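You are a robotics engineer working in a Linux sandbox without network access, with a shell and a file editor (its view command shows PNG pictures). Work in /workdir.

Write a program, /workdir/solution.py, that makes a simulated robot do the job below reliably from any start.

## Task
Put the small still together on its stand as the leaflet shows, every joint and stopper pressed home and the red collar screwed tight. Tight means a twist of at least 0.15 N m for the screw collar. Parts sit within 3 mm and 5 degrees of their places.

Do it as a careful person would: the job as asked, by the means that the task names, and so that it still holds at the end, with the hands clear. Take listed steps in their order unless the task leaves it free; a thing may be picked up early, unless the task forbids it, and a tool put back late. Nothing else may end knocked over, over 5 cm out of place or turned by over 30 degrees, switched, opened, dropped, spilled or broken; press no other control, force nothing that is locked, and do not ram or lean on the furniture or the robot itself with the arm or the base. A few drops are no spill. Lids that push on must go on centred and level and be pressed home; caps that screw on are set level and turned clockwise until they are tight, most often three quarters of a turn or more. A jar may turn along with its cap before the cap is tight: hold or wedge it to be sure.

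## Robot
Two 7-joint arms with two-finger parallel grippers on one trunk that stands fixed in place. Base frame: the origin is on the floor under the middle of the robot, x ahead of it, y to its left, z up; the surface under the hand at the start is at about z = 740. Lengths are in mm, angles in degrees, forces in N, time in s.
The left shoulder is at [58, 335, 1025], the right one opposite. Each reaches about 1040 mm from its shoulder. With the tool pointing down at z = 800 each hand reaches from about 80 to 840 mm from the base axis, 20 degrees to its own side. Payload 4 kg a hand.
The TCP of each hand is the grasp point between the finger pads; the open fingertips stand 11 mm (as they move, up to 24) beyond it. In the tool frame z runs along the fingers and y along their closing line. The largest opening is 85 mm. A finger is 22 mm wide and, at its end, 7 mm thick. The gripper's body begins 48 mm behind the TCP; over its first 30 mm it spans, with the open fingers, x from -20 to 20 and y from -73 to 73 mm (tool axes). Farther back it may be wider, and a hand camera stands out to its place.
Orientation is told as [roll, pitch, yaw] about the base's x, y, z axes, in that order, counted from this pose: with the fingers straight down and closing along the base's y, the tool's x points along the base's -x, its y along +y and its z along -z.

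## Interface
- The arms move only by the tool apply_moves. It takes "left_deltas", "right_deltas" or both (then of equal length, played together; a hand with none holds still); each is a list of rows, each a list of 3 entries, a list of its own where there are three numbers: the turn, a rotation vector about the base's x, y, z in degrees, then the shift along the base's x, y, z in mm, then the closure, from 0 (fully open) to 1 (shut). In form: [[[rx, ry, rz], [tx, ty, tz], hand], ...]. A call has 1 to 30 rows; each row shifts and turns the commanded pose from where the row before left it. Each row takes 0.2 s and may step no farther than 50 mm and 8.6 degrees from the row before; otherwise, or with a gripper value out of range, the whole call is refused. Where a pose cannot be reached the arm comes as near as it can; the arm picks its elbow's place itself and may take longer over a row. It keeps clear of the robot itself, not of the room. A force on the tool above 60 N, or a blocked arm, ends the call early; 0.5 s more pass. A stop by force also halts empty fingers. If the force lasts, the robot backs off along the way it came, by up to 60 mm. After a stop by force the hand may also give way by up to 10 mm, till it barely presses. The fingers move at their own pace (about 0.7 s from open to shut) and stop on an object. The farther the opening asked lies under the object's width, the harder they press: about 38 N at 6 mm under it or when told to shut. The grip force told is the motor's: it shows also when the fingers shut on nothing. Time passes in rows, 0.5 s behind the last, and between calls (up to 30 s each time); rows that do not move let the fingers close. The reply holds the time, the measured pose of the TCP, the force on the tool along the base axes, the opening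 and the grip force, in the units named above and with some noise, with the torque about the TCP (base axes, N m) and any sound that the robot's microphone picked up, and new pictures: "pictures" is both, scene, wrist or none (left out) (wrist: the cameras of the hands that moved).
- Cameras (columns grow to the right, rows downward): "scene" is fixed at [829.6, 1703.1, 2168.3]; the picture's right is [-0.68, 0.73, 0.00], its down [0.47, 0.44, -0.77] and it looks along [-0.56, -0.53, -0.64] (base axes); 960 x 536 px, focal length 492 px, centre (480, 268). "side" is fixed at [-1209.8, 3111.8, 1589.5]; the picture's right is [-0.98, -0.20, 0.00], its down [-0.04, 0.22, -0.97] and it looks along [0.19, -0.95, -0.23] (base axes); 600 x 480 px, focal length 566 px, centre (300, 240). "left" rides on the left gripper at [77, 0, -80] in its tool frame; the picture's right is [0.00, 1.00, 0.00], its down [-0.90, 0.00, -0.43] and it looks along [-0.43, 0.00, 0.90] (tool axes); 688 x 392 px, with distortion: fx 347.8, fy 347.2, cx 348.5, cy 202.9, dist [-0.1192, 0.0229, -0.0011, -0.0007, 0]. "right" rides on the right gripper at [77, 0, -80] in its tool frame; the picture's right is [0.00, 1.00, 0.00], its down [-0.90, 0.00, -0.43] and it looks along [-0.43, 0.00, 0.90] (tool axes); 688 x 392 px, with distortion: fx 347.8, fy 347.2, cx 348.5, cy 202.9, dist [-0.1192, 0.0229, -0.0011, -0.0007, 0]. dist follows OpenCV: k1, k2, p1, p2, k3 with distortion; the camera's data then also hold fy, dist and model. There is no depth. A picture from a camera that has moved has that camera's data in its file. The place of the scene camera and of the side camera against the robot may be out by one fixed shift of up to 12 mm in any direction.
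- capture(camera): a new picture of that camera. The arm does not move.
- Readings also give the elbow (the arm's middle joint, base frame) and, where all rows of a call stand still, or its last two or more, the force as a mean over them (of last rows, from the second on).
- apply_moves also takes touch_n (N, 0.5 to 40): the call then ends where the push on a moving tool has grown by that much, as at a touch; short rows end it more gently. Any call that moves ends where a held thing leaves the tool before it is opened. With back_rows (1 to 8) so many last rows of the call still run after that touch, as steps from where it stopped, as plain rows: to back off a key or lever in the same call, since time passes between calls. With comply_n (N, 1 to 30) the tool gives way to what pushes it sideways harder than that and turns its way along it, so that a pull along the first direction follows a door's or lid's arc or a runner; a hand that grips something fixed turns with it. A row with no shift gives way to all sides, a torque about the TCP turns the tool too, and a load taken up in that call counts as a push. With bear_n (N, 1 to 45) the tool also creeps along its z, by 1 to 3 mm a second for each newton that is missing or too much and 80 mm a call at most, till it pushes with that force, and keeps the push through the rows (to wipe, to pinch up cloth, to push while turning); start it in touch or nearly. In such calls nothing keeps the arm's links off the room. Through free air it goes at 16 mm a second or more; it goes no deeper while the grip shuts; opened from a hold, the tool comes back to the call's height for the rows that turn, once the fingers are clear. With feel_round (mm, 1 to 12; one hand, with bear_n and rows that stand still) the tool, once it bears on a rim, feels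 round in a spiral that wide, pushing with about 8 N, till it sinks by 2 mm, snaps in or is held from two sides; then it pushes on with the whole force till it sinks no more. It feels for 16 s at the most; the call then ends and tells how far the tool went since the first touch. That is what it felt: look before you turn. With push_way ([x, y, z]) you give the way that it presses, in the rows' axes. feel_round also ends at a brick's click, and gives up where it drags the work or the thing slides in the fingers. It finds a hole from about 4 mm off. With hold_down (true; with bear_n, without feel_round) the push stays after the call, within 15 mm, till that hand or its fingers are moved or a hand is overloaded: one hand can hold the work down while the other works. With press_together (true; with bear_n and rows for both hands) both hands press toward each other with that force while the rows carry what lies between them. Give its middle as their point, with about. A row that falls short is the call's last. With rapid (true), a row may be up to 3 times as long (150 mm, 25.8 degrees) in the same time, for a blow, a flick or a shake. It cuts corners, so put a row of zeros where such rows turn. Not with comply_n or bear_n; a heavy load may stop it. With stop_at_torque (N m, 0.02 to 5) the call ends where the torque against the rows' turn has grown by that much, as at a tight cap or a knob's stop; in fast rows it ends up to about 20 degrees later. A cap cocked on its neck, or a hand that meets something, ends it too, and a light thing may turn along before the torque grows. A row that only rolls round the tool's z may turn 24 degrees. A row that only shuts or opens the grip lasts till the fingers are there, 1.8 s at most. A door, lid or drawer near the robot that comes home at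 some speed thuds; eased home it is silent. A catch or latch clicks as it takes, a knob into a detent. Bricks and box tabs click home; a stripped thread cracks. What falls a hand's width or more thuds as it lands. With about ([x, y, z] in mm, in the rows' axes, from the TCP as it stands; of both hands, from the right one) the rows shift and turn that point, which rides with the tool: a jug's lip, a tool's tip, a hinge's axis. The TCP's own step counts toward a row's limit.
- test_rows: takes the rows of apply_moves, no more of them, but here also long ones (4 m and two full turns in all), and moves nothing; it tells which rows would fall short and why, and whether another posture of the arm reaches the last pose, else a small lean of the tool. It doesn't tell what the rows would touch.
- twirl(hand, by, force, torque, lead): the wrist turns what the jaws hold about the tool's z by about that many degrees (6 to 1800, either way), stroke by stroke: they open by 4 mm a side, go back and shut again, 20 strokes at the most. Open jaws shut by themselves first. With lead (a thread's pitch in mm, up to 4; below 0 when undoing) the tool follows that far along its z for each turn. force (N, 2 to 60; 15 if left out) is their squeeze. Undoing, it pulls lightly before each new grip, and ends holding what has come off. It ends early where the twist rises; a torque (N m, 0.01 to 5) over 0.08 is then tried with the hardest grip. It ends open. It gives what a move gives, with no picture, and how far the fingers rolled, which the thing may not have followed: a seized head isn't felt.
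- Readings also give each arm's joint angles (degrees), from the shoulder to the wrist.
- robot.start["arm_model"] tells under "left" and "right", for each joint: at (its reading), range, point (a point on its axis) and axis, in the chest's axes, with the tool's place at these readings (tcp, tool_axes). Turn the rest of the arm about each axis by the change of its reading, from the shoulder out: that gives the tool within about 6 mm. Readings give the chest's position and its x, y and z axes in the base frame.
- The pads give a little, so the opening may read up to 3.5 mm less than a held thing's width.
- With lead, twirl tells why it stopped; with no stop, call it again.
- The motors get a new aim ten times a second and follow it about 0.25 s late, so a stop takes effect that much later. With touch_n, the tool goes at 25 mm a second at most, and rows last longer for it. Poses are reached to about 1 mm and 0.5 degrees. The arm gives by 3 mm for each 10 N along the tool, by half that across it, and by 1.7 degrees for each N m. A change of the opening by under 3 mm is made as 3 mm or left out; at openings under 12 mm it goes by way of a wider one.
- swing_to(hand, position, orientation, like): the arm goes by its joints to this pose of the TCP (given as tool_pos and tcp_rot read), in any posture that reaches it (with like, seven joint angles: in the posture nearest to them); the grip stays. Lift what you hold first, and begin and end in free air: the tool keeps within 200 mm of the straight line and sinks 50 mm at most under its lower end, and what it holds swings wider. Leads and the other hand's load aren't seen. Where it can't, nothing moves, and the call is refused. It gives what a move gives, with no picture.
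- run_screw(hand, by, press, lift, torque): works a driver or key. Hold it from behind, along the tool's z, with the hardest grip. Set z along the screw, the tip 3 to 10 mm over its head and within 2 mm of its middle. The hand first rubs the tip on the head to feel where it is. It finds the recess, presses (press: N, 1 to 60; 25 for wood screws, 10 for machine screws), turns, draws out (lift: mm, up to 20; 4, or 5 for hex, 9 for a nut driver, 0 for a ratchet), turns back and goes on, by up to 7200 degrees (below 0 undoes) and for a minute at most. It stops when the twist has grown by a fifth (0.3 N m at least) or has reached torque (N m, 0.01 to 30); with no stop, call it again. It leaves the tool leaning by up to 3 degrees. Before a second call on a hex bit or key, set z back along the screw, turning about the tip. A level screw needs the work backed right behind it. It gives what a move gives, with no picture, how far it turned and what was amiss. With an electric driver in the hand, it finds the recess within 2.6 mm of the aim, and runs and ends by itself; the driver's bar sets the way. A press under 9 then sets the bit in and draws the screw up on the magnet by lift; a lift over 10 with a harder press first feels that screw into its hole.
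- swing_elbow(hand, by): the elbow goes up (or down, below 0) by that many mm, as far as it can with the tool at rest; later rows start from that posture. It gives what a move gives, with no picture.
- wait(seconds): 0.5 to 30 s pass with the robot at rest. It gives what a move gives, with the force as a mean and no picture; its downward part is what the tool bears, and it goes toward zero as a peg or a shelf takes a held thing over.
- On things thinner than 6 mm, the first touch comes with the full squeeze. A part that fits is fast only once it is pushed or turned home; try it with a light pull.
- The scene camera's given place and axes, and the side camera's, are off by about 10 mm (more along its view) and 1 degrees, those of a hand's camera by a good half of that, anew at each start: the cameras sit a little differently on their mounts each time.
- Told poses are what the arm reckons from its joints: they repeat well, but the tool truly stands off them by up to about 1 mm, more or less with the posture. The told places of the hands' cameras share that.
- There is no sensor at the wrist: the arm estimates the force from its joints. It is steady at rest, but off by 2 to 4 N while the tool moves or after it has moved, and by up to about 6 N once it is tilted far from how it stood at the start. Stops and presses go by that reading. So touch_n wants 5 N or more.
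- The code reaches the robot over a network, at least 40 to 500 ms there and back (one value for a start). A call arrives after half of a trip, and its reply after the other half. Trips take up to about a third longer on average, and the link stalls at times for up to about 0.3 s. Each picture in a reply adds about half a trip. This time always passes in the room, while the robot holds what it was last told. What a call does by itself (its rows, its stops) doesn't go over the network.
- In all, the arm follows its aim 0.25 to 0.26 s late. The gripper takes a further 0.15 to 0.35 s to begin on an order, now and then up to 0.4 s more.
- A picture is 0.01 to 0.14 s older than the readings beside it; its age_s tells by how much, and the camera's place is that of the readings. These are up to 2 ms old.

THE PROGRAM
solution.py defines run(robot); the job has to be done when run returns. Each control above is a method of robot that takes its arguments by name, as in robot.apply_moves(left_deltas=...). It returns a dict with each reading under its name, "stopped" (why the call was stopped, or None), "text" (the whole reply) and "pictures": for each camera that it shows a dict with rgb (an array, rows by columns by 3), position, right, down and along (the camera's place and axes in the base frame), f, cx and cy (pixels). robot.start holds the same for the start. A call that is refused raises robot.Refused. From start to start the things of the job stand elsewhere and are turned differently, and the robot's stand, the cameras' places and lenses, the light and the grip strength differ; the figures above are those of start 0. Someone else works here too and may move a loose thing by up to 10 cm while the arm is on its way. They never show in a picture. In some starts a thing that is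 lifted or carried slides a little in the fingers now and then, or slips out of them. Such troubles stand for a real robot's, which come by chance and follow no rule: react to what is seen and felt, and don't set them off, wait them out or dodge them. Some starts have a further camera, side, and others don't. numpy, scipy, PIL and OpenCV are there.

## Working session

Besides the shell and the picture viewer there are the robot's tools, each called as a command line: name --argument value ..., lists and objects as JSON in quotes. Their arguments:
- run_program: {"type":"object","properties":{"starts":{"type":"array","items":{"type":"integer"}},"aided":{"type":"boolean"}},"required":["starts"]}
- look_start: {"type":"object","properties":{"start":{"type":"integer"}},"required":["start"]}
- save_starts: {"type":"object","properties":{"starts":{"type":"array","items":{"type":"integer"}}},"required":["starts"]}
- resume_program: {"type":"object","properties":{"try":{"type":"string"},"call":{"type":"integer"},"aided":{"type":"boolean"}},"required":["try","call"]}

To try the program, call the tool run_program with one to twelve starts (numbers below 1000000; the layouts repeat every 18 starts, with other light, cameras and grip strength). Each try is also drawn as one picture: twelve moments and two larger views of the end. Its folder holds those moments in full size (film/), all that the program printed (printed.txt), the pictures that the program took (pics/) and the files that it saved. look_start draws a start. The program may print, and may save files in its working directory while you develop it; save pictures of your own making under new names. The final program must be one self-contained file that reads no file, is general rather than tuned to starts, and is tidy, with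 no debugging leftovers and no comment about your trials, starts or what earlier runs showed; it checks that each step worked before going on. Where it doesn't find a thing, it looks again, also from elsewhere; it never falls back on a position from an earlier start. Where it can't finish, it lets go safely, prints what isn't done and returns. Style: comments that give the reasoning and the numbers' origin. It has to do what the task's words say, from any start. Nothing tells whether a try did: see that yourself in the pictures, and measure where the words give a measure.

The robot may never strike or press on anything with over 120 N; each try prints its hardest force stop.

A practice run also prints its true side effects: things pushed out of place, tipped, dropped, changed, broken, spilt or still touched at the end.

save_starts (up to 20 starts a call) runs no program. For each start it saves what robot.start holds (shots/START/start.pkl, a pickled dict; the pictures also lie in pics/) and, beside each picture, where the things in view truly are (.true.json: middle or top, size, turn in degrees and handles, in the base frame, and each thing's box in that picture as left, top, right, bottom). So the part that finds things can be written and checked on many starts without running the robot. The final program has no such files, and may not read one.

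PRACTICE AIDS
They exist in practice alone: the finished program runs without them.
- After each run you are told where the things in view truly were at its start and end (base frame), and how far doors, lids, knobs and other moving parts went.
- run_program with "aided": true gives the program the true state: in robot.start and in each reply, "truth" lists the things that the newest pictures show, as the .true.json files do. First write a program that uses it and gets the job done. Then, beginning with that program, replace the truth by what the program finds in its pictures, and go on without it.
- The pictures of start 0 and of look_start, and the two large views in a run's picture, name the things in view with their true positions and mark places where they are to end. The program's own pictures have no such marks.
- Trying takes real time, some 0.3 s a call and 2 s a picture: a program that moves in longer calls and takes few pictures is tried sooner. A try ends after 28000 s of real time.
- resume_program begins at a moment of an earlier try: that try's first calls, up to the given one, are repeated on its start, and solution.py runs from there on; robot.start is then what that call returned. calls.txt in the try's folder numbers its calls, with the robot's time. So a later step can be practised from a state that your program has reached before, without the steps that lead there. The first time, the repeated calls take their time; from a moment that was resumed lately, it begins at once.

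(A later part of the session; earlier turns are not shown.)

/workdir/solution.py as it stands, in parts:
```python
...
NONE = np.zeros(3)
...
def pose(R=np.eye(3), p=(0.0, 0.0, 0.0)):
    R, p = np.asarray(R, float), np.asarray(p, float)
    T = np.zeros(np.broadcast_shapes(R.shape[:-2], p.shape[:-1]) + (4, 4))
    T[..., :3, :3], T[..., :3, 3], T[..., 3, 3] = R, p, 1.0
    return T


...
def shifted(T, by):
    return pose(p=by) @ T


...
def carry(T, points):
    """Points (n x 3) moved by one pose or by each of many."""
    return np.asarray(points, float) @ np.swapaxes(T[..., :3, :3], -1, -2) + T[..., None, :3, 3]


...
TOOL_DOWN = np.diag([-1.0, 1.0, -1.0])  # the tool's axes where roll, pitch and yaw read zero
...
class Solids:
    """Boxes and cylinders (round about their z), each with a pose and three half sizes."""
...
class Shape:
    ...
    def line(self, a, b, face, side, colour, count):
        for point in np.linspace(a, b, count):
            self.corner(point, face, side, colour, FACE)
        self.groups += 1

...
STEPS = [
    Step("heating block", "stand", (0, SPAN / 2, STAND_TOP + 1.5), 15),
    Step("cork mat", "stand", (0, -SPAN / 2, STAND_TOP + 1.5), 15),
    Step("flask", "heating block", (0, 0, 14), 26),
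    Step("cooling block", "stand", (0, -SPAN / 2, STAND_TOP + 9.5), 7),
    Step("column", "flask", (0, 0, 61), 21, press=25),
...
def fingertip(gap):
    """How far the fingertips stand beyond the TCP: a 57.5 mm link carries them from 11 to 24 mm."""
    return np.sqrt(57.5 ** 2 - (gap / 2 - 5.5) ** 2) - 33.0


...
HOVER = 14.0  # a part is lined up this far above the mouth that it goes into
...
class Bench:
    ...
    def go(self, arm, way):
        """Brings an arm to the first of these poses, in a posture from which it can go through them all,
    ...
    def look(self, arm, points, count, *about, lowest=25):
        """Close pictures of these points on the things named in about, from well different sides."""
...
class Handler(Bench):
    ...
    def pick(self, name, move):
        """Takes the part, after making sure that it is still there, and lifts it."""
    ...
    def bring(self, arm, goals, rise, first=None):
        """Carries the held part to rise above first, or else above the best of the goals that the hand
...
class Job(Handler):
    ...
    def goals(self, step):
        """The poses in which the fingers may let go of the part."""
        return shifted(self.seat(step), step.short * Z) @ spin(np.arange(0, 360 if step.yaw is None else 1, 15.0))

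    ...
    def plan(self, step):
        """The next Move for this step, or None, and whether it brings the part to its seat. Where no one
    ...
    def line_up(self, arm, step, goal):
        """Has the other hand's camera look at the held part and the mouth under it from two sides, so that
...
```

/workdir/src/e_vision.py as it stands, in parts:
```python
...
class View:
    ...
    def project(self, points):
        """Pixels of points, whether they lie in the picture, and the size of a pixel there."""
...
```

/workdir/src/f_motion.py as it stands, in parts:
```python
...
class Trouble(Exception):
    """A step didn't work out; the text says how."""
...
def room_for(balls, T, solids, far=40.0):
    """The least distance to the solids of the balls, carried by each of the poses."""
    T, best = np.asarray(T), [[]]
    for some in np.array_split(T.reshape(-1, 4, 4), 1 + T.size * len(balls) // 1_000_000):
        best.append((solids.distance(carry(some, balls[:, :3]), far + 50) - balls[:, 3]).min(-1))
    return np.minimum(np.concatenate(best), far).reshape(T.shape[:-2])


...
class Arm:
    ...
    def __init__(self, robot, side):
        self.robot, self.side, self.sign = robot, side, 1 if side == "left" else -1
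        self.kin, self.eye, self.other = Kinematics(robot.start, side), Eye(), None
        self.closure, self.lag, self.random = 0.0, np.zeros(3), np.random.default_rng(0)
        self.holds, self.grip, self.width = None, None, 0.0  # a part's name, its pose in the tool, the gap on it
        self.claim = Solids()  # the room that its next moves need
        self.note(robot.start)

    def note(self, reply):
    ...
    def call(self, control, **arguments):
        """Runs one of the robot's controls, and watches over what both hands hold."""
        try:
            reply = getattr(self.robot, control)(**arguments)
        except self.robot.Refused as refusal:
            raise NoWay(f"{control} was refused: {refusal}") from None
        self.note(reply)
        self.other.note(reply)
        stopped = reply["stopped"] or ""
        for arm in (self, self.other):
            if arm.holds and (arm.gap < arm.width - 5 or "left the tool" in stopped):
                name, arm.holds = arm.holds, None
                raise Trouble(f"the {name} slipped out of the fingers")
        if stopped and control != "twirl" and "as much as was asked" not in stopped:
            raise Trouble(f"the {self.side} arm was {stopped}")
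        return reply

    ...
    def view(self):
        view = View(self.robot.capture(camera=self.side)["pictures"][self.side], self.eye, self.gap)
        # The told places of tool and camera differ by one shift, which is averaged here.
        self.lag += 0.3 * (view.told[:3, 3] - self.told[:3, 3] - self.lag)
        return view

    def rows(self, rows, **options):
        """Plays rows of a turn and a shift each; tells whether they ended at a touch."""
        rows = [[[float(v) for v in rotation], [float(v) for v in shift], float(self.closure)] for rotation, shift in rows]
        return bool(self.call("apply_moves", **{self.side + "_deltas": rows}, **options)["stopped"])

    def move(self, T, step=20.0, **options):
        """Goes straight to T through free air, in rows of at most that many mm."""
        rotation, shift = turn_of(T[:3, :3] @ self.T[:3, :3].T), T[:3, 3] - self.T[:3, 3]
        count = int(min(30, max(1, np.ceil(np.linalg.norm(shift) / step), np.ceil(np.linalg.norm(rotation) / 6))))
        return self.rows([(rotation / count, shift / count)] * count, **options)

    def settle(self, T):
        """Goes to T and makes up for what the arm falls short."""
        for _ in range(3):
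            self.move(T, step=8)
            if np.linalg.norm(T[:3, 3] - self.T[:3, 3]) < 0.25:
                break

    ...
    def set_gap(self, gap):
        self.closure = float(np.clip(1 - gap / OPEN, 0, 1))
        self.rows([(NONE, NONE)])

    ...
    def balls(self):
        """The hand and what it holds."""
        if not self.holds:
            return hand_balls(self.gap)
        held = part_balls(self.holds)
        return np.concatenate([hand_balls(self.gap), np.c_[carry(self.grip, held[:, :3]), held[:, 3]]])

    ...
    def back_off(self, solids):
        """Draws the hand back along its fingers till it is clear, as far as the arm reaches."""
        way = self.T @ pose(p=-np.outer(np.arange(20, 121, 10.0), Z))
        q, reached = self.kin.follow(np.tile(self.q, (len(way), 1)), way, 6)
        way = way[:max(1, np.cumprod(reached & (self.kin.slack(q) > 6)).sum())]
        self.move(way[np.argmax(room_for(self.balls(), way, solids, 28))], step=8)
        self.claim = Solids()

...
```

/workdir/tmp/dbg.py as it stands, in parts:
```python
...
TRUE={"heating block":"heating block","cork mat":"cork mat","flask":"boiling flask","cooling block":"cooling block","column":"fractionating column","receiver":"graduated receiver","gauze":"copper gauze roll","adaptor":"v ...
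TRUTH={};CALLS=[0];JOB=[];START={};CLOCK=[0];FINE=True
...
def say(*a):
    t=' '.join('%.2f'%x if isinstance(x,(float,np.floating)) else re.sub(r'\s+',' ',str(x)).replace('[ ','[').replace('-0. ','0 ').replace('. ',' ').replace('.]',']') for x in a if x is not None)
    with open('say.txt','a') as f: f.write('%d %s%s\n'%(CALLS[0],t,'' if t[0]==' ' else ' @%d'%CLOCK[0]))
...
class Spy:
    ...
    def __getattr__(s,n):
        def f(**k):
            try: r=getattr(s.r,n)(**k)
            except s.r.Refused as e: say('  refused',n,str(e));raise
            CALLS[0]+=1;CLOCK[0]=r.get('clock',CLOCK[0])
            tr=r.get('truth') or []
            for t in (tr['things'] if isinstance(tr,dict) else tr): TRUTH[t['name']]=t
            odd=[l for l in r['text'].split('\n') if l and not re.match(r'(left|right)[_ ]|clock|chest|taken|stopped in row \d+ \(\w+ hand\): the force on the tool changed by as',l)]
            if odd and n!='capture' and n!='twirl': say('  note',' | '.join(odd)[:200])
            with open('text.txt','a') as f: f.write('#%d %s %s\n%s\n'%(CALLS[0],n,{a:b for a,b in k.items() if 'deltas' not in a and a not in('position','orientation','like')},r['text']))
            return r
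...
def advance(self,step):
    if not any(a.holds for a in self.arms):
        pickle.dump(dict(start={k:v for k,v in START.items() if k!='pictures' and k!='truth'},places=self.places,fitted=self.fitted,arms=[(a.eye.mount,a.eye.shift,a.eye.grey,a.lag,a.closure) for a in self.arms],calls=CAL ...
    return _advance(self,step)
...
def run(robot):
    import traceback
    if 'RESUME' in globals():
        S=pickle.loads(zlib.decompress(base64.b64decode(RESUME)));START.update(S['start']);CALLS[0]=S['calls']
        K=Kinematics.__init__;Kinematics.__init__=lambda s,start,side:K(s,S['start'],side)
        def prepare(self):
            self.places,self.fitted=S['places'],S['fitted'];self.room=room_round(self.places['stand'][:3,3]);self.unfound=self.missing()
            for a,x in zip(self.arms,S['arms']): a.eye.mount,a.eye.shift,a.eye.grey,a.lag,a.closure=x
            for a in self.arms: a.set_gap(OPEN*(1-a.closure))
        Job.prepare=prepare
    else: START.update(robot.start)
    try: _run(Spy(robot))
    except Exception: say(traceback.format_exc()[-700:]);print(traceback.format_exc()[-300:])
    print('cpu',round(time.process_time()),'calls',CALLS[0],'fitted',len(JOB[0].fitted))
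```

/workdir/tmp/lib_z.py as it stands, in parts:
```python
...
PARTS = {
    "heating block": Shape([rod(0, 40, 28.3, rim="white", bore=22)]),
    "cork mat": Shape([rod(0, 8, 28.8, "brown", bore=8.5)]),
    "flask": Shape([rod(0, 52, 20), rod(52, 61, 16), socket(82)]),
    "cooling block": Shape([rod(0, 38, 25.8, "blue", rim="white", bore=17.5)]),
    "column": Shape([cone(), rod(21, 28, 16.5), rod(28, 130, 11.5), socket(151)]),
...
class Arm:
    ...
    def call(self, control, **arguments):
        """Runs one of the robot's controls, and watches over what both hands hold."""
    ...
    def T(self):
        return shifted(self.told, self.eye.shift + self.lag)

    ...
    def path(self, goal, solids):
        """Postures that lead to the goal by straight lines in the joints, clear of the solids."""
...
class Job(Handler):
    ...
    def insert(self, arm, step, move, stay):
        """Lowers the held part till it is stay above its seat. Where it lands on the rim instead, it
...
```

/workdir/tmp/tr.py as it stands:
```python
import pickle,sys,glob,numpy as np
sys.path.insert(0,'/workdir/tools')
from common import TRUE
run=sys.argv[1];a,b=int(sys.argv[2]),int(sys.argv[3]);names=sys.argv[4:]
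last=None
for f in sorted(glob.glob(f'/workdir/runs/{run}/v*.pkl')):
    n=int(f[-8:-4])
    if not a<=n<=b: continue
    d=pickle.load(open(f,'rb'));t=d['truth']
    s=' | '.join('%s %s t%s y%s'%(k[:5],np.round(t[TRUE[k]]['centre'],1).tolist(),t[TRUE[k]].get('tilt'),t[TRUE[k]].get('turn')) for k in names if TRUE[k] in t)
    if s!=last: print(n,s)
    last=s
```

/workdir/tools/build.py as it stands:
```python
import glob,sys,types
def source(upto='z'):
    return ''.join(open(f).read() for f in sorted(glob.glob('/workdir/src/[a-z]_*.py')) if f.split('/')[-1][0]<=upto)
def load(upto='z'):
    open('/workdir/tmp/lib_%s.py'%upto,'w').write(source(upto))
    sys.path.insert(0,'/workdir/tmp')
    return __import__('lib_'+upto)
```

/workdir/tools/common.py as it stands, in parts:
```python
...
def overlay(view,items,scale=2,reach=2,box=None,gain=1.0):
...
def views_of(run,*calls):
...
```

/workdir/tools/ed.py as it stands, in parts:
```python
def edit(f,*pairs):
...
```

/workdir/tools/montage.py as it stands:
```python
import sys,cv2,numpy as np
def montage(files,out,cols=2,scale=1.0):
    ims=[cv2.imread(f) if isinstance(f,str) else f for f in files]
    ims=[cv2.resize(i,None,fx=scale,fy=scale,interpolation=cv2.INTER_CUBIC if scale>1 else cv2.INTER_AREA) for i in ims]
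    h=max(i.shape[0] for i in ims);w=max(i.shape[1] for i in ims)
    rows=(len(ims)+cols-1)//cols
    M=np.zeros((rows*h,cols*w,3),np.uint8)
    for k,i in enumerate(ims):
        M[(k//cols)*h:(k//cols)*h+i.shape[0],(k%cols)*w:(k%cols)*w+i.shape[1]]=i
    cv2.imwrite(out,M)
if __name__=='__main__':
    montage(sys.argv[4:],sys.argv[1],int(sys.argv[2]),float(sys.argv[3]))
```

View /workdir/tmp/m.png

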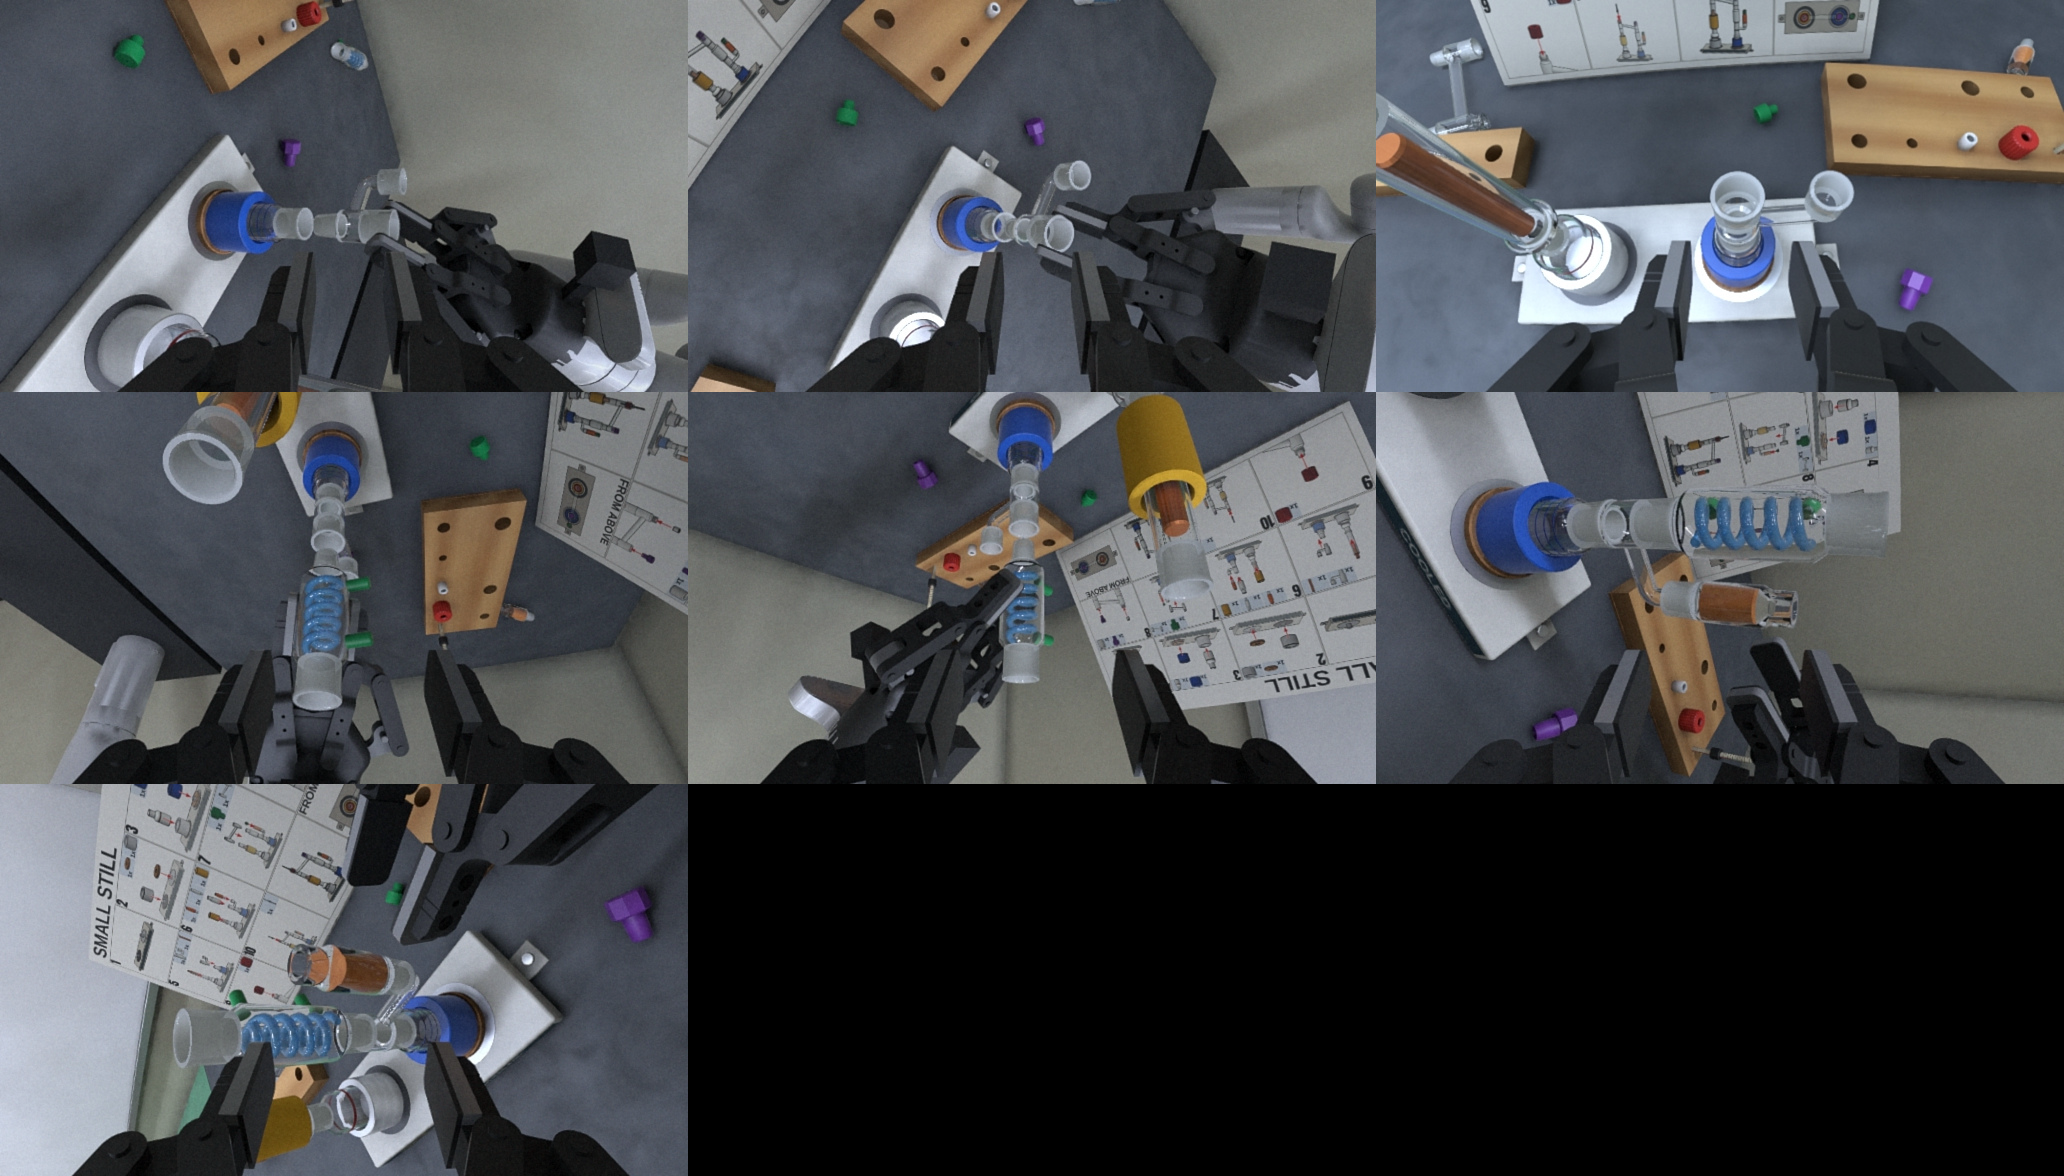

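```bash
cd /workdir && python tmp/tr.py 010_start0 1060 1400 bridge bush collar stopper plug | cut -c1-250; cat > tools/crop.py <<'EOF'
"crop.py run x,y,z half call[:n] ... [-o]: enlarged crops round a point"
import sys;sys.path.insert(0,'/workdir/tools')
from common import *
p=np.array([[float(v) for v in sys.argv[2].split(',')]]);half=float(sys.argv[3])
a=[x for x in sys.argv[4:] if x[0]!='-'];V=views_of(sys.argv[1],*[tuple(map(int,x.split(':'))) if ':' in x else int(x) for x in a]);ims=[]
for v in V:
    it=[(PARTS[n],T) for n,T in v.d['places'].items() if n in PARTS]+[(PARTS[h],T@g) for T,q,gap,h,g in v.d['arms'] if h]
    k=4;im=overlay(v,it if '-o' in sys.argv else [],k)
    uv=v.project(np.concatenate([p,p+[0,0,10]]));uv=uv[0] if isinstance(uv,tuple) else uv
    d=np.linalg.norm(v.T[:3,3]-p[0]);s=400/(2*half*347/d*k);u=(uv[0,:2]+0.5)*k-0.5;up=uv[1,:2]-uv[0,:2]
    M=cv2.getRotationMatrix2D((float(u[0]),float(u[1])),float(np.degrees(np.arctan2(up[0],-up[1]))),s);M[:,2]+=200-u
    ims.append(cv2.warpAffine(im,M,(400,400),flags=cv2.INTER_CUBIC))
montage(ims,'/workdir/tmp/m.png',min(4,len(ims)))
EOF
sed -n 1,60p tools/common.py; grep -n "def project" -A12 src/e_vision.py
```

```text
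1063 bridg [546.0, 11.0, 1000.0] t0 yNone | bush [637.0, -264.0, 773.0] t0 yNone | colla [633.0, -314.0, 777.0] t0 yNone | stopp [511.0, -192.0, 751.0] t72 yNone | plug [694.0, -84.0, 749.0] t90 yNone
1103 bridg [546.0, 11.0, 1000.0] t0 yNone | bush [637.0, -264.0, 773.0] t0 yNone | colla [633.0, -314.0, 777.0] t0 yNone | stopp [511.0, -192.0, 751.0] t72 yNone | plug [544.0, -93.0, 964.0] t0 yNone
1132 bridg [545.0, 10.0, 1000.0] t0 yNone | bush [637.0, -264.0, 773.0] t0 yNone | colla [633.0, -314.0, 777.0] t0 yNone | stopp [511.0, -192.0, 751.0] t72 yNone | plug [548.0, -94.0, 942.0] t1 yNone
1172 bridg [545.0, 10.0, 1000.0] t0 yNone | bush [637.0, -264.0, 773.0] t0 yNone | colla [633.0, -314.0, 777.0] t0 yNone | stopp [511.0, -192.0, 751.0] t72 yNone | plug [552.0, -94.0, 942.0] t1 yNone
1182 bridg [545.0, 10.0, 1000.0] t0 yNone | bush [545.0, 72.0, 1061.0] t1 yNone | colla [633.0, -314.0, 777.0] t0 yNone | stopp [511.0, -192.0, 751.0] t72 yNone | plug [552.0, -94.0, 942.0] t1 yNone
1217 bridg [545.0, 10.0, 1000.0] t0 yNone | bush [545.0, 69.0, 1059.0] t13 yNone | colla [633.0, -314.0, 777.0] t0 yNone | stopp [511.0, -192.0, 751.0] t72 yNone | plug [553.0, -94.0, 943.0] t1 yNone
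1233 bridg [545.0, 10.0, 1000.0] t0 yNone | bush [545.0, 69.0, 1043.0] t35 yNone | colla [633.0, -314.0, 777.0] t0 yNone | stopp [511.0, -192.0, 751.0] t72 yNone | plug [553.0, -94.0, 943.0] t1 yNone
1271 bridg [546.0, 10.0, 1000.0] t0 yNone | bush [545.0, 70.0, 1041.0] t0 yNone | colla [633.0, -314.0, 777.0] t0 yNone | stopp [511.0, -192.0, 751.0] t72 yNone | plug [553.0, -94.0, 943.0] t0 yNone
1287 bridg [546.0, 10.0, 1000.0] t0 yNone | bush [545.0, 70.0, 1041.0] t0 yNone | colla [633.0, -314.0, 777.0] t0 yNone | stopp [544.0, -47.0, 1051.0] t1 yNone | plug [553.0, -94.0, 943.0] t0 yNone
1311 bridg [545.0, 10.0, 1000.0] t1 yNone | bush [545.0, 69.0, 1042.0] t1 yNone | colla [633.0, -314.0, 777.0] t0 yNone | stopp [545.0, -50.0, 1017.0] t1 yNone | plug [553.0, -94.0, 943.0] t0 yNone
1329 bridg [545.0, 10.0, 1000.0] t1 yNone | bush [545.0, 69.0, 1042.0] t1 yNone | colla [545.0, 72.0, 1070.0] t0 yNone | stopp [545.0, -50.0, 1017.0] t1 yNone | plug [553.0, -94.0, 943.0] t0 yNone
1365 bridg [547.0, 10.0, 1021.0] t1 yNone | bush [545.0, 69.0, 1062.0] t1 yNone | colla [545.0, 69.0, 1069.0] t1 yNone | stopp [548.0, -50.0, 1038.0] t1 yNone | plug [554.0, -94.0, 943.0] t0 yNone
import os
os.environ['OPENBLAS_NUM_THREADS']='1';os.environ['OMP_NUM_THREADS']='1'
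import sys,pickle,glob,time
sys.path.insert(0,'/workdir/tools')
import build
globals().update({k:v for k,v in vars(build.load(os.environ.get('UPTO','z'))).items() if not k.startswith('__')})
from montage import montage
np.set_printoptions(precision=2,suppress=True,linewidth=190)
LOGS={int(f.split('start')[1].split('/')[0]):f for f in glob.glob('/workdir/runs/00[56]*/log.pkl')}
def overlay(view,items,scale=2,reach=2,box=None,gain=1.0):
    im=np.clip(cv2.resize(view.rgb[...,::-1],None,fx=scale,fy=scale,interpolation=cv2.INTER_CUBIC)*gain,0,255).astype(np.uint8)
    for shape,T in items:
        e=find_edges(shape,T[None],view,reach)
        uv=view.project(e.points[0])[0];a=e.agreement(1.5)[0]
        for p,s,w in zip(uv,e.shows[0],a):
            if s: cv2.circle(im,tuple(np.round(((p+0.5)*scale-0.5)*16).astype(int)),16,(0,255,0) if w>0.5 else (0,0,255),-1,cv2.LINE_AA,4)
    if box is not None:
        c,half,size=box;uv,_,px=view.project(np.array(c,float));h=half/px*scale;uv=(uv+0.5)*scale-0.5;s=size/(2*h)
        im=cv2.warpAffine(im,np.array([[s,0,size/2-s*uv[0]],[0,s,size/2-s*uv[1]]]),(size,size),flags=cv2.INTER_LINEAR)
    return im
def bench(c=(570,0)): return Solids.box((c[0]-320,c[1]-603,700),(c[0]+440,c[1]+600,738))
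TRUE={"heating block":"heating block","cork mat":"cork mat","flask":"boiling flask","cooling block":"cooling block","column":"fractionating column","receiver":"graduated receiver","gauze":"copper gauze roll","adaptor":"vent adaptor","sleeve":"lagging sleeve","condenser":"coil condenser","drying tube":"drying tube","bridge":"still bridge","plug":"vent plug","bush":"sealing bush","stopper":"joint stopper","collar":"screw collar","thermometer":"stem thermometer"}
def truth_of(s):
    import json
    T={}
    for f in glob.glob(f'/workdir/shots/{s}/pics/*.true.json'):
        for t in json.load(open(f))['things']: T[t['name']]=t
    if s in LOGS: T.update(pickle.load(open(LOGS[s],'rb'))[1])
    return T
def load_run(s):
    log,TR=pickle.load(open(LOGS[s],'rb'));eyes={k:Eye() for k in SIDES};E,P=pickle.load(open('/workdir/tmp/fix.pkl','rb'))[s]
    for k,(m,sh) in zip(SIDES,E): eyes[k].mount,eyes[k].shift=m,sh+[0,0,0.7]
    V=[View(e['pic'],eyes[e['side']],e['gap']) for e in log]
    for v,e in zip(V,log): v.tag=e['tag']
    return V,truth_of(s)
def load_view(f,eyes={}):
    d=pickle.load(open(f,'rb'));v=View.__new__(View);e=eyes.setdefault((os.path.dirname(f),d['side']),Eye());e.mount,e.shift=d['mount'],d['shift']
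    v.rgb,v.lens,v.told,v.gap,v.eye,v.grey,v.d=cv2.imdecode(d['jpg'],1),d['lens'],d['told'],d['gap'],e,d.get('grey',e.grey),d;v.other_arm=Solids();return v
def views_of(run,*calls):
    run=glob.glob('/workdir/runs/'+run+'*')[0] if not os.path.isdir('/workdir/runs/'+run) else '/workdir/runs/'+run
    fs=sorted(glob.glob(run+'/v*.pkl'));num=np.array([int(f[-8:-4]) for f in fs])
    out=[]
    for c in calls:
        c,n=c if isinstance(c,tuple) else (c,1)
        out+=[load_view(f) for f in np.array(fs)[num<=c][-n:]]
    return out
22:    def project(self, points):
23-        """Pixels of points, whether they lie in the picture, and the size of a pixel there."""
24-        fx, fy, cx, cy, k1, k2, p1, p2, _ = self.lens
25-        C = self.camera
26-        x, y, depth = np.moveaxis((points - C[:3, 3]) @ C[:3, :3], -1, 0)
27-        x, y = x / np.maximum(depth, 1), y / np.maximum(depth, 1)
28-        r2 = x * x + y * y
29-        bulge = 1 + k1 * r2 + k2 * r2 * r2
30-        u = cx + fx * (x * bulge + 2 * p1 * x * y + p2 * (r2 + 2 * x * x))
31-        v = cy + fy * (y * bulge + 2 * p2 * x * y + p1 * (r2 + 2 * y * y))
32-        rows, columns = self.rgb.shape[:2]
33-        inside = (depth > 30) & (r2 < 2.2) & (u > 3) & (v > 3) & (u < columns - 4) & (v < rows - 4)
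34-        return np.stack([u, v], -1), inside, depth / fx
```

```bash
cd /workdir && sed -i 's/v.T\[:3,3\]/v.camera[:3,3]/' tools/crop.py && python tools/crop.py 010_start0 545,70,1042 42 1186:2 1223:2 1233 1287:2 1333:2 1369:2 1063
```

```text
(no output)
```

View /workdir/tmp/m.png

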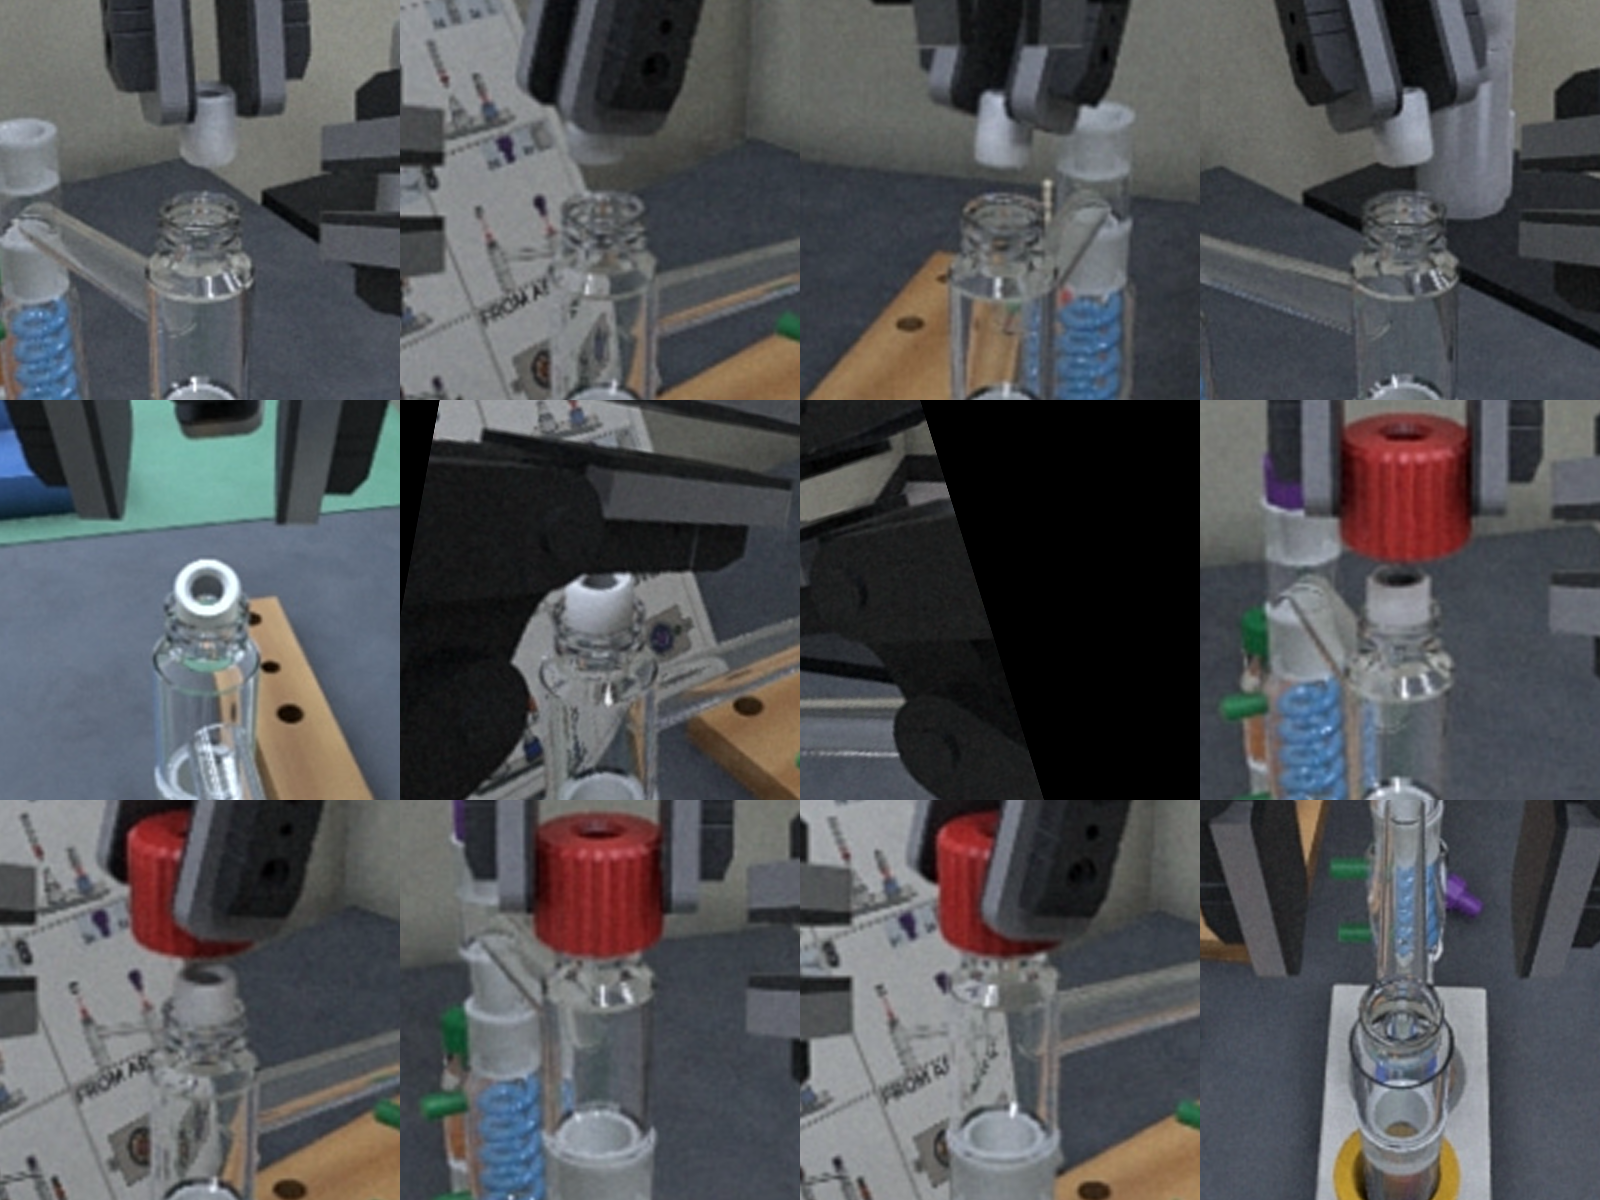

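```bash
cd /workdir && grep -n -A22 "^#274 " runs/010_start0/text.txt | cut -c1-160 | grep -v "joint\|elbow\|chest"; for s in 12 13 8; do grep -c "heard" runs/010_start$s/say.txt; done; grep "heard" runs/010_start*/say.txt | awk '{$1="";print}' | sort | uniq -c; ls runs/010_start0/s*.pkl | xargs -n1 basename | tr '\n' ' '; grep -E "^(357|575|1084|1166) " runs/010_start0/calls.txt; cat tools/ed.py
```

```text
4654:#274 apply_moves {}
4655-clock: 554.1
4656-left_tool_pos: [544.8, 97.6, 903.9]
4657-left_tcp_rot: [-176.2, 88.7, -85.7]
4658-left_wrist_force: [0.1, 1.4, 17.0]
4659-left_mean force: [-1.08, 1.65, 17.06]
4660-left_torque: [-0.25, -0.31, 0.03]
4661-left_finger_gap: 22.1
4662-left_grip_force: 37.5
4665-right_tool_pos: [470.5, 60.5, 1001.6]
4666-right_tcp_rot: [0.2, -39.0, 14.7]
4667-right_wrist_force: [1.4, -0.1, 1.9]
4668-right_mean force: [1.27, -0.2, 1.9]
4669-right_torque: [0.27, 0.34, -0.05]
4670-right_finger_gap: 69.7
4671-right_grip_force: 0.0
1
1
1
     10  note heard: snap
s0075.pkl s0107.pkl s0134.pkl s0170.pkl s0207.pkl s0239.pkl s0290.pkl s0323.pkl s0357.pkl s0409.pkl s0452.pkl s0496.pkl s0575.pkl s0600.pkl s1084.pkl s1166.pkl s1266.pkl s1311.pkl s1399.pkl s1427.pkl s1454.pkl s1481.pkl s1507.pkl s1534.pkl 357 710.9 s capture
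575 1073.9 s apply_moves
1084 1930.8 s apply_moves
1166 2065.7 s apply_moves
def edit(f,*pairs):
    f='/workdir/'+f;s=open(f).read()
    for a,b in zip(pairs[::2],pairs[1::2]):
        if isinstance(a,tuple):
            i=s.index(a[0]);j=s.index(a[1],i+1) if a[1] else len(s);s=s[:i]+b+s[j:]
        else:
            assert s.count(a)==1,(f,s.count(a),a);s=s.replace(a,b)
    open(f,'w').write(s)
```

```bash
cd /workdir && cat > tools/mk.py <<'EOF'
"mk.py [extra files] [state.pkl ...]"
import sys,os,base64,zlib;sys.path.insert(0,'/workdir/tools')
import build
R={}
for f in sys.argv[1:]:
    if f.endswith('.pkl'):
        n=int(f[-8:-4]);t=[float(l.split()[1]) for l in open(os.path.dirname(f)+'/calls.txt') if l.split()[0]==str(n)][0]
        R[t]=base64.b64encode(zlib.compress(open(f,'rb').read()))
src=build.source('z')+''.join(open(f).read() for f in sys.argv[1:] if f.endswith('.py'))+('RESUME=%r\n'%R if R else '')
compile(src,'solution.py','exec');open('/workdir/solution.py','w').write(src)
EOF
PYTHONPATH=tools python - <<'EOF'
from ed import edit
edit('tmp/dbg.py',"base64.b64decode(RESUME)","base64.b64decode(RESUME[min(RESUME,key=lambda t:abs(t-robot.start['clock']))])",
"|clock|chest|taken|","|clock|chest|taken|stops so far|")
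edit('src/f_motion.py',
'''        self.claim = Solids()  # the room that its next moves need
''','''        self.claim = Solids()  # the room that its next moves need
        self.snaps = 0  # how many joints were heard to go home during its calls
''',
'''        stopped = reply["stopped"] or ""
        for arm in (self, self.other):
            if arm.holds and (arm.gap < arm.width - 5 or "left the tool" in stopped):
                name, arm.holds = arm.holds, None
                raise Trouble(f"the {name} slipped out of the fingers")
        if stopped and control != "twirl" and "as much as was asked" not in stopped:
''','''        self.snaps += sum(line.count("snap") for line in reply["text"].splitlines() if line.startswith("heard"))
        stopped = reply["stopped"] or ""
        for arm in (self, self.other):
            if arm.holds and (arm.gap < arm.width - 5 or "left the tool" in stopped and arm.side in stopped):
                name, arm.holds = arm.holds, None
                raise Trouble(f"the {name} slipped out of the fingers")
        # A thing that both fingertips have only pressed on also "leaves the tool".
        if stopped and control != "twirl" and "as much as was asked" not in stopped and "left the tool" not in stopped:
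''',
'''        self.move(way[np.argmax(room_for(self.balls(), way, solids, 28))], step=8)
''','''        T = way[np.argmax(room_for(self.balls(), way, solids, 28))]
        if self.move(T, step=8):
            self.move(T, step=8)
''')
EOF
cat > tmp/exp.py <<'EOF'

STEP={s.name:s for s in STEPS}
def truth(job,arm,*names,look=False):
    if look: job.look(arm,carry(job.places[look],PARTS[look].marks),1,look)
    else: job.view(arm)
    say('  T',' | '.join('%s %s t%s y%s'%(n[:5],np.array(TRUTH[TRUE[n]]['centre']),TRUTH[TRUE[n]].get('tilt'),TRUTH[TRUE[n]].get('yaw')) for n in names))
def creep(arm,seated,lowest,force,step=1.5):
    out=[];n=arm.snaps
    while arm.T[2,3]-seated[2,3]>lowest and arm.force[2]<force and len(out)<50 and arm.snaps==n:
        arm.rows([(NONE,-step*Z),(NONE,NONE)]);out.append('%.1f:%.0f'%(arm.T[2,3]-seated[2,3],arm.force[2]))
    say('  creep',' '.join(out),arm.force)
def e357(job):
    step=STEP['adaptor'];move,final=job.plan(step);job.pick(step.name,move);arm=move.arm
    goal=job.bring(arm,job.goals(step),step.depth+HOVER,move.goal);seated=job.line_up(arm,step,goal)
    for aside in [(0,0),(1,0),(-1,0),(0,1),(0,-1)]:
        arm.settle(shifted(seated,np.array([*aside,26.])));say('aside',aside)
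        arm.move(shifted(seated,np.array([*aside,19.])),step=2)
        creep(arm,seated,3.5,6,1.2)
        arm.move(shifted(seated,np.array([*aside,26.])),step=2)
        truth(job,arm.other,'receiver','adaptor')
def e575(job):
    arm=job.arms[0];truth(job,job.arms[1],'receiver','adaptor','condenser','drying tube',look='condenser')
    top=carry(job.places['condenser'],[(0,0,109)])[0];arm.set_gap(76)
    T=pose(TOOL_DOWN,top+(fingertip(24)-17)*Z)
    job.go(arm,[shifted(T,45*Z),T]);arm.settle(T)
    for g in (60,50,40,30,10): arm.set_gap(g);say('  gap',arm.gap,arm.force)
    truth(job,job.arms[1],'receiver','adaptor','condenser','drying tube',look='condenser')
    for g in (27,31,50,70):
        arm.set_gap(g);truth(job,job.arms[1],'receiver','adaptor','condenser','drying tube')
    arm.move(shifted(T,45*Z));arm.call('wait',seconds=15);truth(job,job.arms[1],'receiver','adaptor','condenser','drying tube')
    step=STEP['bridge']
    job.advance(step);move,final=job.plan(step);job.pick(step.name,move);arm=move.arm
    goal=job.bring(arm,job.goals(step),step.depth+HOVER,move.goal);seated=job.line_up(arm,step,goal)
    arm.settle(shifted(seated,26*Z));creep(arm,seated,-3,22);truth(job,arm.other,'bridge','condenser','column','drying tube')
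    creep(arm,seated,-3,26);truth(job,arm.other,'bridge','condenser','column','drying tube')
def _run(robot):
    job=Job(robot);n=CALLS[0];job.prepare();globals()['e%d'%n](job)
EOF
python tools/mk.py tmp/dbg.py tmp/exp.py runs/010_start0/s0357.pkl runs/010_start0/s0575.pkl
```

```text
(no output)
```

resume_program --try "010_start0" --call 357 --aided true

```text
start 0: the program ran to its end; ended at 799 s after 76 calls; force stops 0; side effects: st adaptor is still touched; picture: runs/011_start0/film.png
truly, at the start (base frame, mm): heating block middle [490.0, 261.0, 760.0], turned -61.0 degrees; boiling flask middle [394.0, 89.0, 781.0], turned -167.0 degrees; copper gauze roll middle [655.0, 357.0, 788.0], turned -90.0 degrees; lagging sleeve middle [445.0, 388.0, 772.0], turned -128.0 degrees; cork mat middle [464.0, -322.0, 744.0], turned 90.0 degrees; cooling block middle [649.0, 62.0, 759.0], turned -50.0 degrees; graduated receiver middle [448.0, -227.0, 774.0], turned -18.0 degrees; sealing bush middle [637.0, -264.0, 773.0], turned -95.0 degrees; stem thermometer middle [629.0, -363.0, 796.0], turned -95.0 degrees; fractionating column middle [607.0, 213.0, 755.0], turned -85.0 degrees; vent adaptor middle [498.0, -10.0, 770.0], turned 8.0 degrees; coil condenser middle [524.0, -450.0, 753.0], turned -36.0 degrees; drying tube middle [757.0, -388.0, 751.0], turned -37.0 degrees; vent plug middle [694.0, -84.0, 749.0], turned -67.0 degrees; still bridge middle [756.0, 270.0, 752.0], turned 11.0 degrees; screw collar middle [633.0, -314.0, 777.0], turned -95.0 degrees
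truly, at the end (base frame, mm): heating block middle [545.0, 72.0, 782.0], turned -59.0 degrees; boiling flask middle [545.0, 72.0, 817.0], turned -166.0 degrees; copper gauze roll middle [545.0, 73.0, 910.0], turned -108.0 degrees; lagging sleeve middle [445.0, 388.0, 772.0], turned -128.0 degrees; cork mat middle [545.0, -47.0, 766.0], turned 90.0 degrees; cooling block middle [545.0, -48.0, 789.0], turned -45.0 degrees; graduated receiver middle [544.0, -48.0, 818.0], turned -21.0 degrees; sealing bush middle [637.0, -264.0, 773.0], turned -95.0 degrees; stem thermometer middle [629.0, -363.0, 796.0], turned -95.0 degrees; fractionating column middle [545.0, 72.0, 913.0], turned 60.0 degrees; vent adaptor middle [545.0, -70.0, 883.0], turned -89.0 degrees; coil condenser middle [524.0, -450.0, 753.0], turned -36.0 degrees; drying tube middle [757.0, -388.0, 751.0], turned -37.0 degrees; vent plug middle [694.0, -84.0, 749.0], turned -67.0 degrees; still bridge middle [756.0, 270.0, 752.0], turned 11.0 degrees; screw collar middle [633.0, -314.0, 777.0], turned -95.0 degrees
cpu 3 calls 433 fitted 7
```

resume_program --try "010_start0" --call 575 --aided true

```text
start 0: the program ran to its end; ended at 1267 s after 109 calls; force stops 0; side effects: st bridge is still touched; picture: runs/012_start0/film.png
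truly, at the start (base frame, mm): heating block middle [490.0, 261.0, 760.0], turned -61.0 degrees; boiling flask middle [394.0, 89.0, 781.0], turned -167.0 degrees; copper gauze roll middle [655.0, 357.0, 788.0], turned -90.0 degrees; lagging sleeve middle [445.0, 388.0, 772.0], turned -128.0 degrees; cork mat middle [464.0, -322.0, 744.0], turned 90.0 degrees; cooling block middle [649.0, 62.0, 759.0], turned -50.0 degrees; graduated receiver middle [448.0, -227.0, 774.0], turned -18.0 degrees; sealing bush middle [637.0, -264.0, 773.0], turned -95.0 degrees; stem thermometer middle [629.0, -363.0, 796.0], turned -95.0 degrees; fractionating column middle [607.0, 213.0, 755.0], turned -85.0 degrees; vent adaptor middle [498.0, -10.0, 770.0], turned 8.0 degrees; coil condenser middle [524.0, -450.0, 753.0], turned -36.0 degrees; drying tube middle [757.0, -388.0, 751.0], turned -37.0 degrees; vent plug middle [694.0, -84.0, 749.0], turned -67.0 degrees; still bridge middle [756.0, 270.0, 752.0], turned 11.0 degrees; screw collar middle [633.0, -314.0, 777.0], turned -95.0 degrees
truly, at the end (base frame, mm): heating block middle [545.0, 72.0, 782.0], turned -59.0 degrees; boiling flask middle [545.0, 71.0, 817.0], turned -166.0 degrees; lagging sleeve middle [548.0, 68.0, 897.0], turned -123.0 degrees; cooling block middle [545.0, -48.0, 789.0], turned -44.0 degrees; graduated receiver middle [546.0, -49.0, 818.0], turned -14.0 degrees; stem thermometer middle [629.0, -363.0, 796.0], turned -95.0 degrees; fractionating column middle [546.0, 69.0, 913.0], turned 60.0 degrees; vent adaptor middle [549.0, -73.0, 860.0], turned -85.0 degrees; coil condenser middle [555.0, -56.0, 926.0], turned -87.0 degrees; still bridge middle [547.0, 10.0, 1014.0], turned -89.0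 degrees; screw collar middle [633.0, -314.0, 777.0], turned -95.0 degrees; leaflet middle [858.0, 5.0, 873.0], turned -89.0 degrees; wide glassware rack middle [672.0, -267.0, 753.0], turned -95.0 degrees; long glassware rack middle [655.0, 302.0, 753.0], turned -90.0 degrees
cpu 18 calls 684 fitted 11
```

```bash
cd /workdir; ls runs | tail -3; for d in $(ls -d runs/* | tail -2); do stat -c '%y' $d/say.txt $(ls $d/v*.pkl | head -1); cat $d/say.txt | cut -c1-330; done
```

```text
010_start8
011_start0
012_start0
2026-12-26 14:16:56.635689572 +0000
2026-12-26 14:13:52.596216023 +0000
363  seen 0.58 [[1.3 0.5 -0.5]] err[3.3 2.5 0.5] t90
365  seen 0.53 [[-0.3 -0.2 -0.6]] err[3 2.3 0.4] t90
367  grip 24.40 24.60 [-0.8 0.5 0.6]
378  mouth 0.77 [-0.6 -0.3 -2.2] 0.07
378  held 0.60 [-0.1 0.3 1.7 -0.5 0.2 -3.1] 0.62 [-1 1.3 2.1 -2.1 -1 -4.2] err[-0.1 -0.5 0.5] t1
381 aside (0, 0) @750
387  creep 17.9:2 17.4:3 16.4:4 16.0:5 15.4:6 [0.9 1 6.4]
389  T recei [545 -47 818] t0 y-19.0 | adapt [544 -69 883] t1 y-89.0
392 aside (1, 0) @760
398  creep 18.0:2 17.5:3 16.3:5 15.8:6 15.3:7 [1.4 -0.8 6.7]
400  T recei [545 -47 818] t0 y-19.0 | adapt [546 -69 882] t1 y-89.0
403 aside (-1, 0) @770
409  creep 18.3:3 17.5:3 16.6:4 16.3:6 15.4:7 [0.7 -0.4 6.7]
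411  T recei [545 -47 818] t0 y-20.0 | adapt [543 -69 883] t0 y-89.0
414 aside (0, 1) @781
421  creep 18.2:1 17.4:2 17.1:3 16.2:4 15.8:5 15.2:6 [0.6 -0.2 6.4]
423  T recei [545 -47 818] t0 y-21.0 | adapt [544 -68 882] t1 y-89.0
425 aside (0, -1) @791
431  creep 18.1:2 17.5:3 17.0:4 16.5:6 15.3:7 [0 0.7 6.6]
433  T recei [544 -48 818] t0 y-21.0 | adapt [545 -70 883] t0 y-89.0
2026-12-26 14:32:15.419806039 +0000
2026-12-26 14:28:11.475440040 +0000
580  T recei [545 -48 818] t2 y-14.0 | adapt [547 -72 861] t4 y-84.0 | conde [552 -55 926] t4 y-86.0 | dryin [550 -99 905] t4 y-88.0
590  gap 60.00 [-1.3 -1.2 0 ]
591  gap 49.90 [-1.3 -1.2 0 ]
592  gap 40.00 [-1.2 -1.2 0.1]
593  gap 29.90 [-1.2 -1.3 0 ]
594  gap 24.40 [-1.3 -1.4 0.2]
597  T recei [545 -47 818] t0 y-14.0 | adapt [547 -68 862] t0 y-84.0 | conde [553 -47 926] t0 y-86.0 | dryin [550 -92 908] t0 y-88.0
599  T recei [545 -47 818] t0 y-14.0 | adapt [547 -69 861] t1 y-84.0 | conde [552 -48 926] t1 y-86.0 | dryin [550 -93 907] t1 y-88.0
601  T recei [545 -47 818] t1 y-14.0 | adapt [547 -70 861] t1 y-84.0 | conde [553 -49 926] t1 y-86.0 | dryin [550 -94 907] t1 y-88.0
603  T recei [545 -48 818] t2 y-14.0 | adapt [548 -72 861] t3 y-84.0 | conde [553 -53 926] t3 y-86.0 | dryin [550 -97 906] t3 y-88.0
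605  T recei [545 -48 818] t2 y-14.0 | adapt [548 -72 861] t3 y-84.0 | conde [553 -53 926] t3 y-86.0 | dryin [550 -97 906] t3 y-88.0
608  T recei [545 -48 818] t2 y-14.0 | adapt [548 -72 861] t3 y-84.0 | conde [553 -53 926] t3 y-86.0 | dryin [550 -97 906] t3 y-88.0
608 bridge left False 6.53 [386.4 310.9 740.5] tilts 21.09 73.45 @1134
614  seen 0.75 [[0.7 -0.6 -2.4]] err[0.9 0.2 -2.4] t90
616  seen 0.75 [[-0.2 0 -2.9]] err[0.7 0.2 -2.9] t90
618  grip 13.10 12.00 [0.1 -1.3 0.1]
627  held 0.44 [0.1 0 1.5 -0.6 -2.8 0.2] 0.41 [1.7 -0.6 1.4 -0.4 -2.1 0 ] err[0.1 0.8 0 ] t5
631  low -0.47 [-0.1 -0.1 0.5]
641  seen 0.44 [[0.8 0.8 -0.1]] err[-0.2 -0.2 0.2] t3
643  seen 0.46 [[1.1 -0.2 0.7]] err[0.9 -0.4 1 ] t3
645  grip 13.10 12.00 [-0.5 -1.4 -0.4]
658  mouth 0.30 [1.8 -1.8 -1.2] 0.03
658  mouth 0.41 [-0.3 -1.7 1.2] 0.05
658  held 0.54 [-2 0.1 -0.4 1.5 -2.2 -0.2] 0.57 [-2.5 0.3 -0.5 1.4 -2.5 -0.1] err[2 0.6 0.6] t4
679  creep 24.3:0 23.4:1 21.9:0 21.6:3 21.0:4 20.8:6 20.5:7 20.0:9 18.7:8 17.4:8 15.8:8 15.8:11 15.7:12 15.6:13 15.6:17 15.5:19 15.5:21 15.4:22 [-0.1 1.2 22.5]
680  T bridg [546 10 1014] t7 y-89.0 | conde [555 -56 926] t4 y-87.0 | colum [546 69 913] t1 y60.0 | dryin [551 -100 905] t4 y-88.0
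683  creep 15.3:24 15.3:25 15.2:27 [-0.6 2 26.9]
684  T bridg [547 10 1014] t7 y-89.0 | conde [555 -56 926] t4 y-87.0 | colum [546 69 913] t1 y60.0 | dryin [552 -100 905] t4 y-88.0
```

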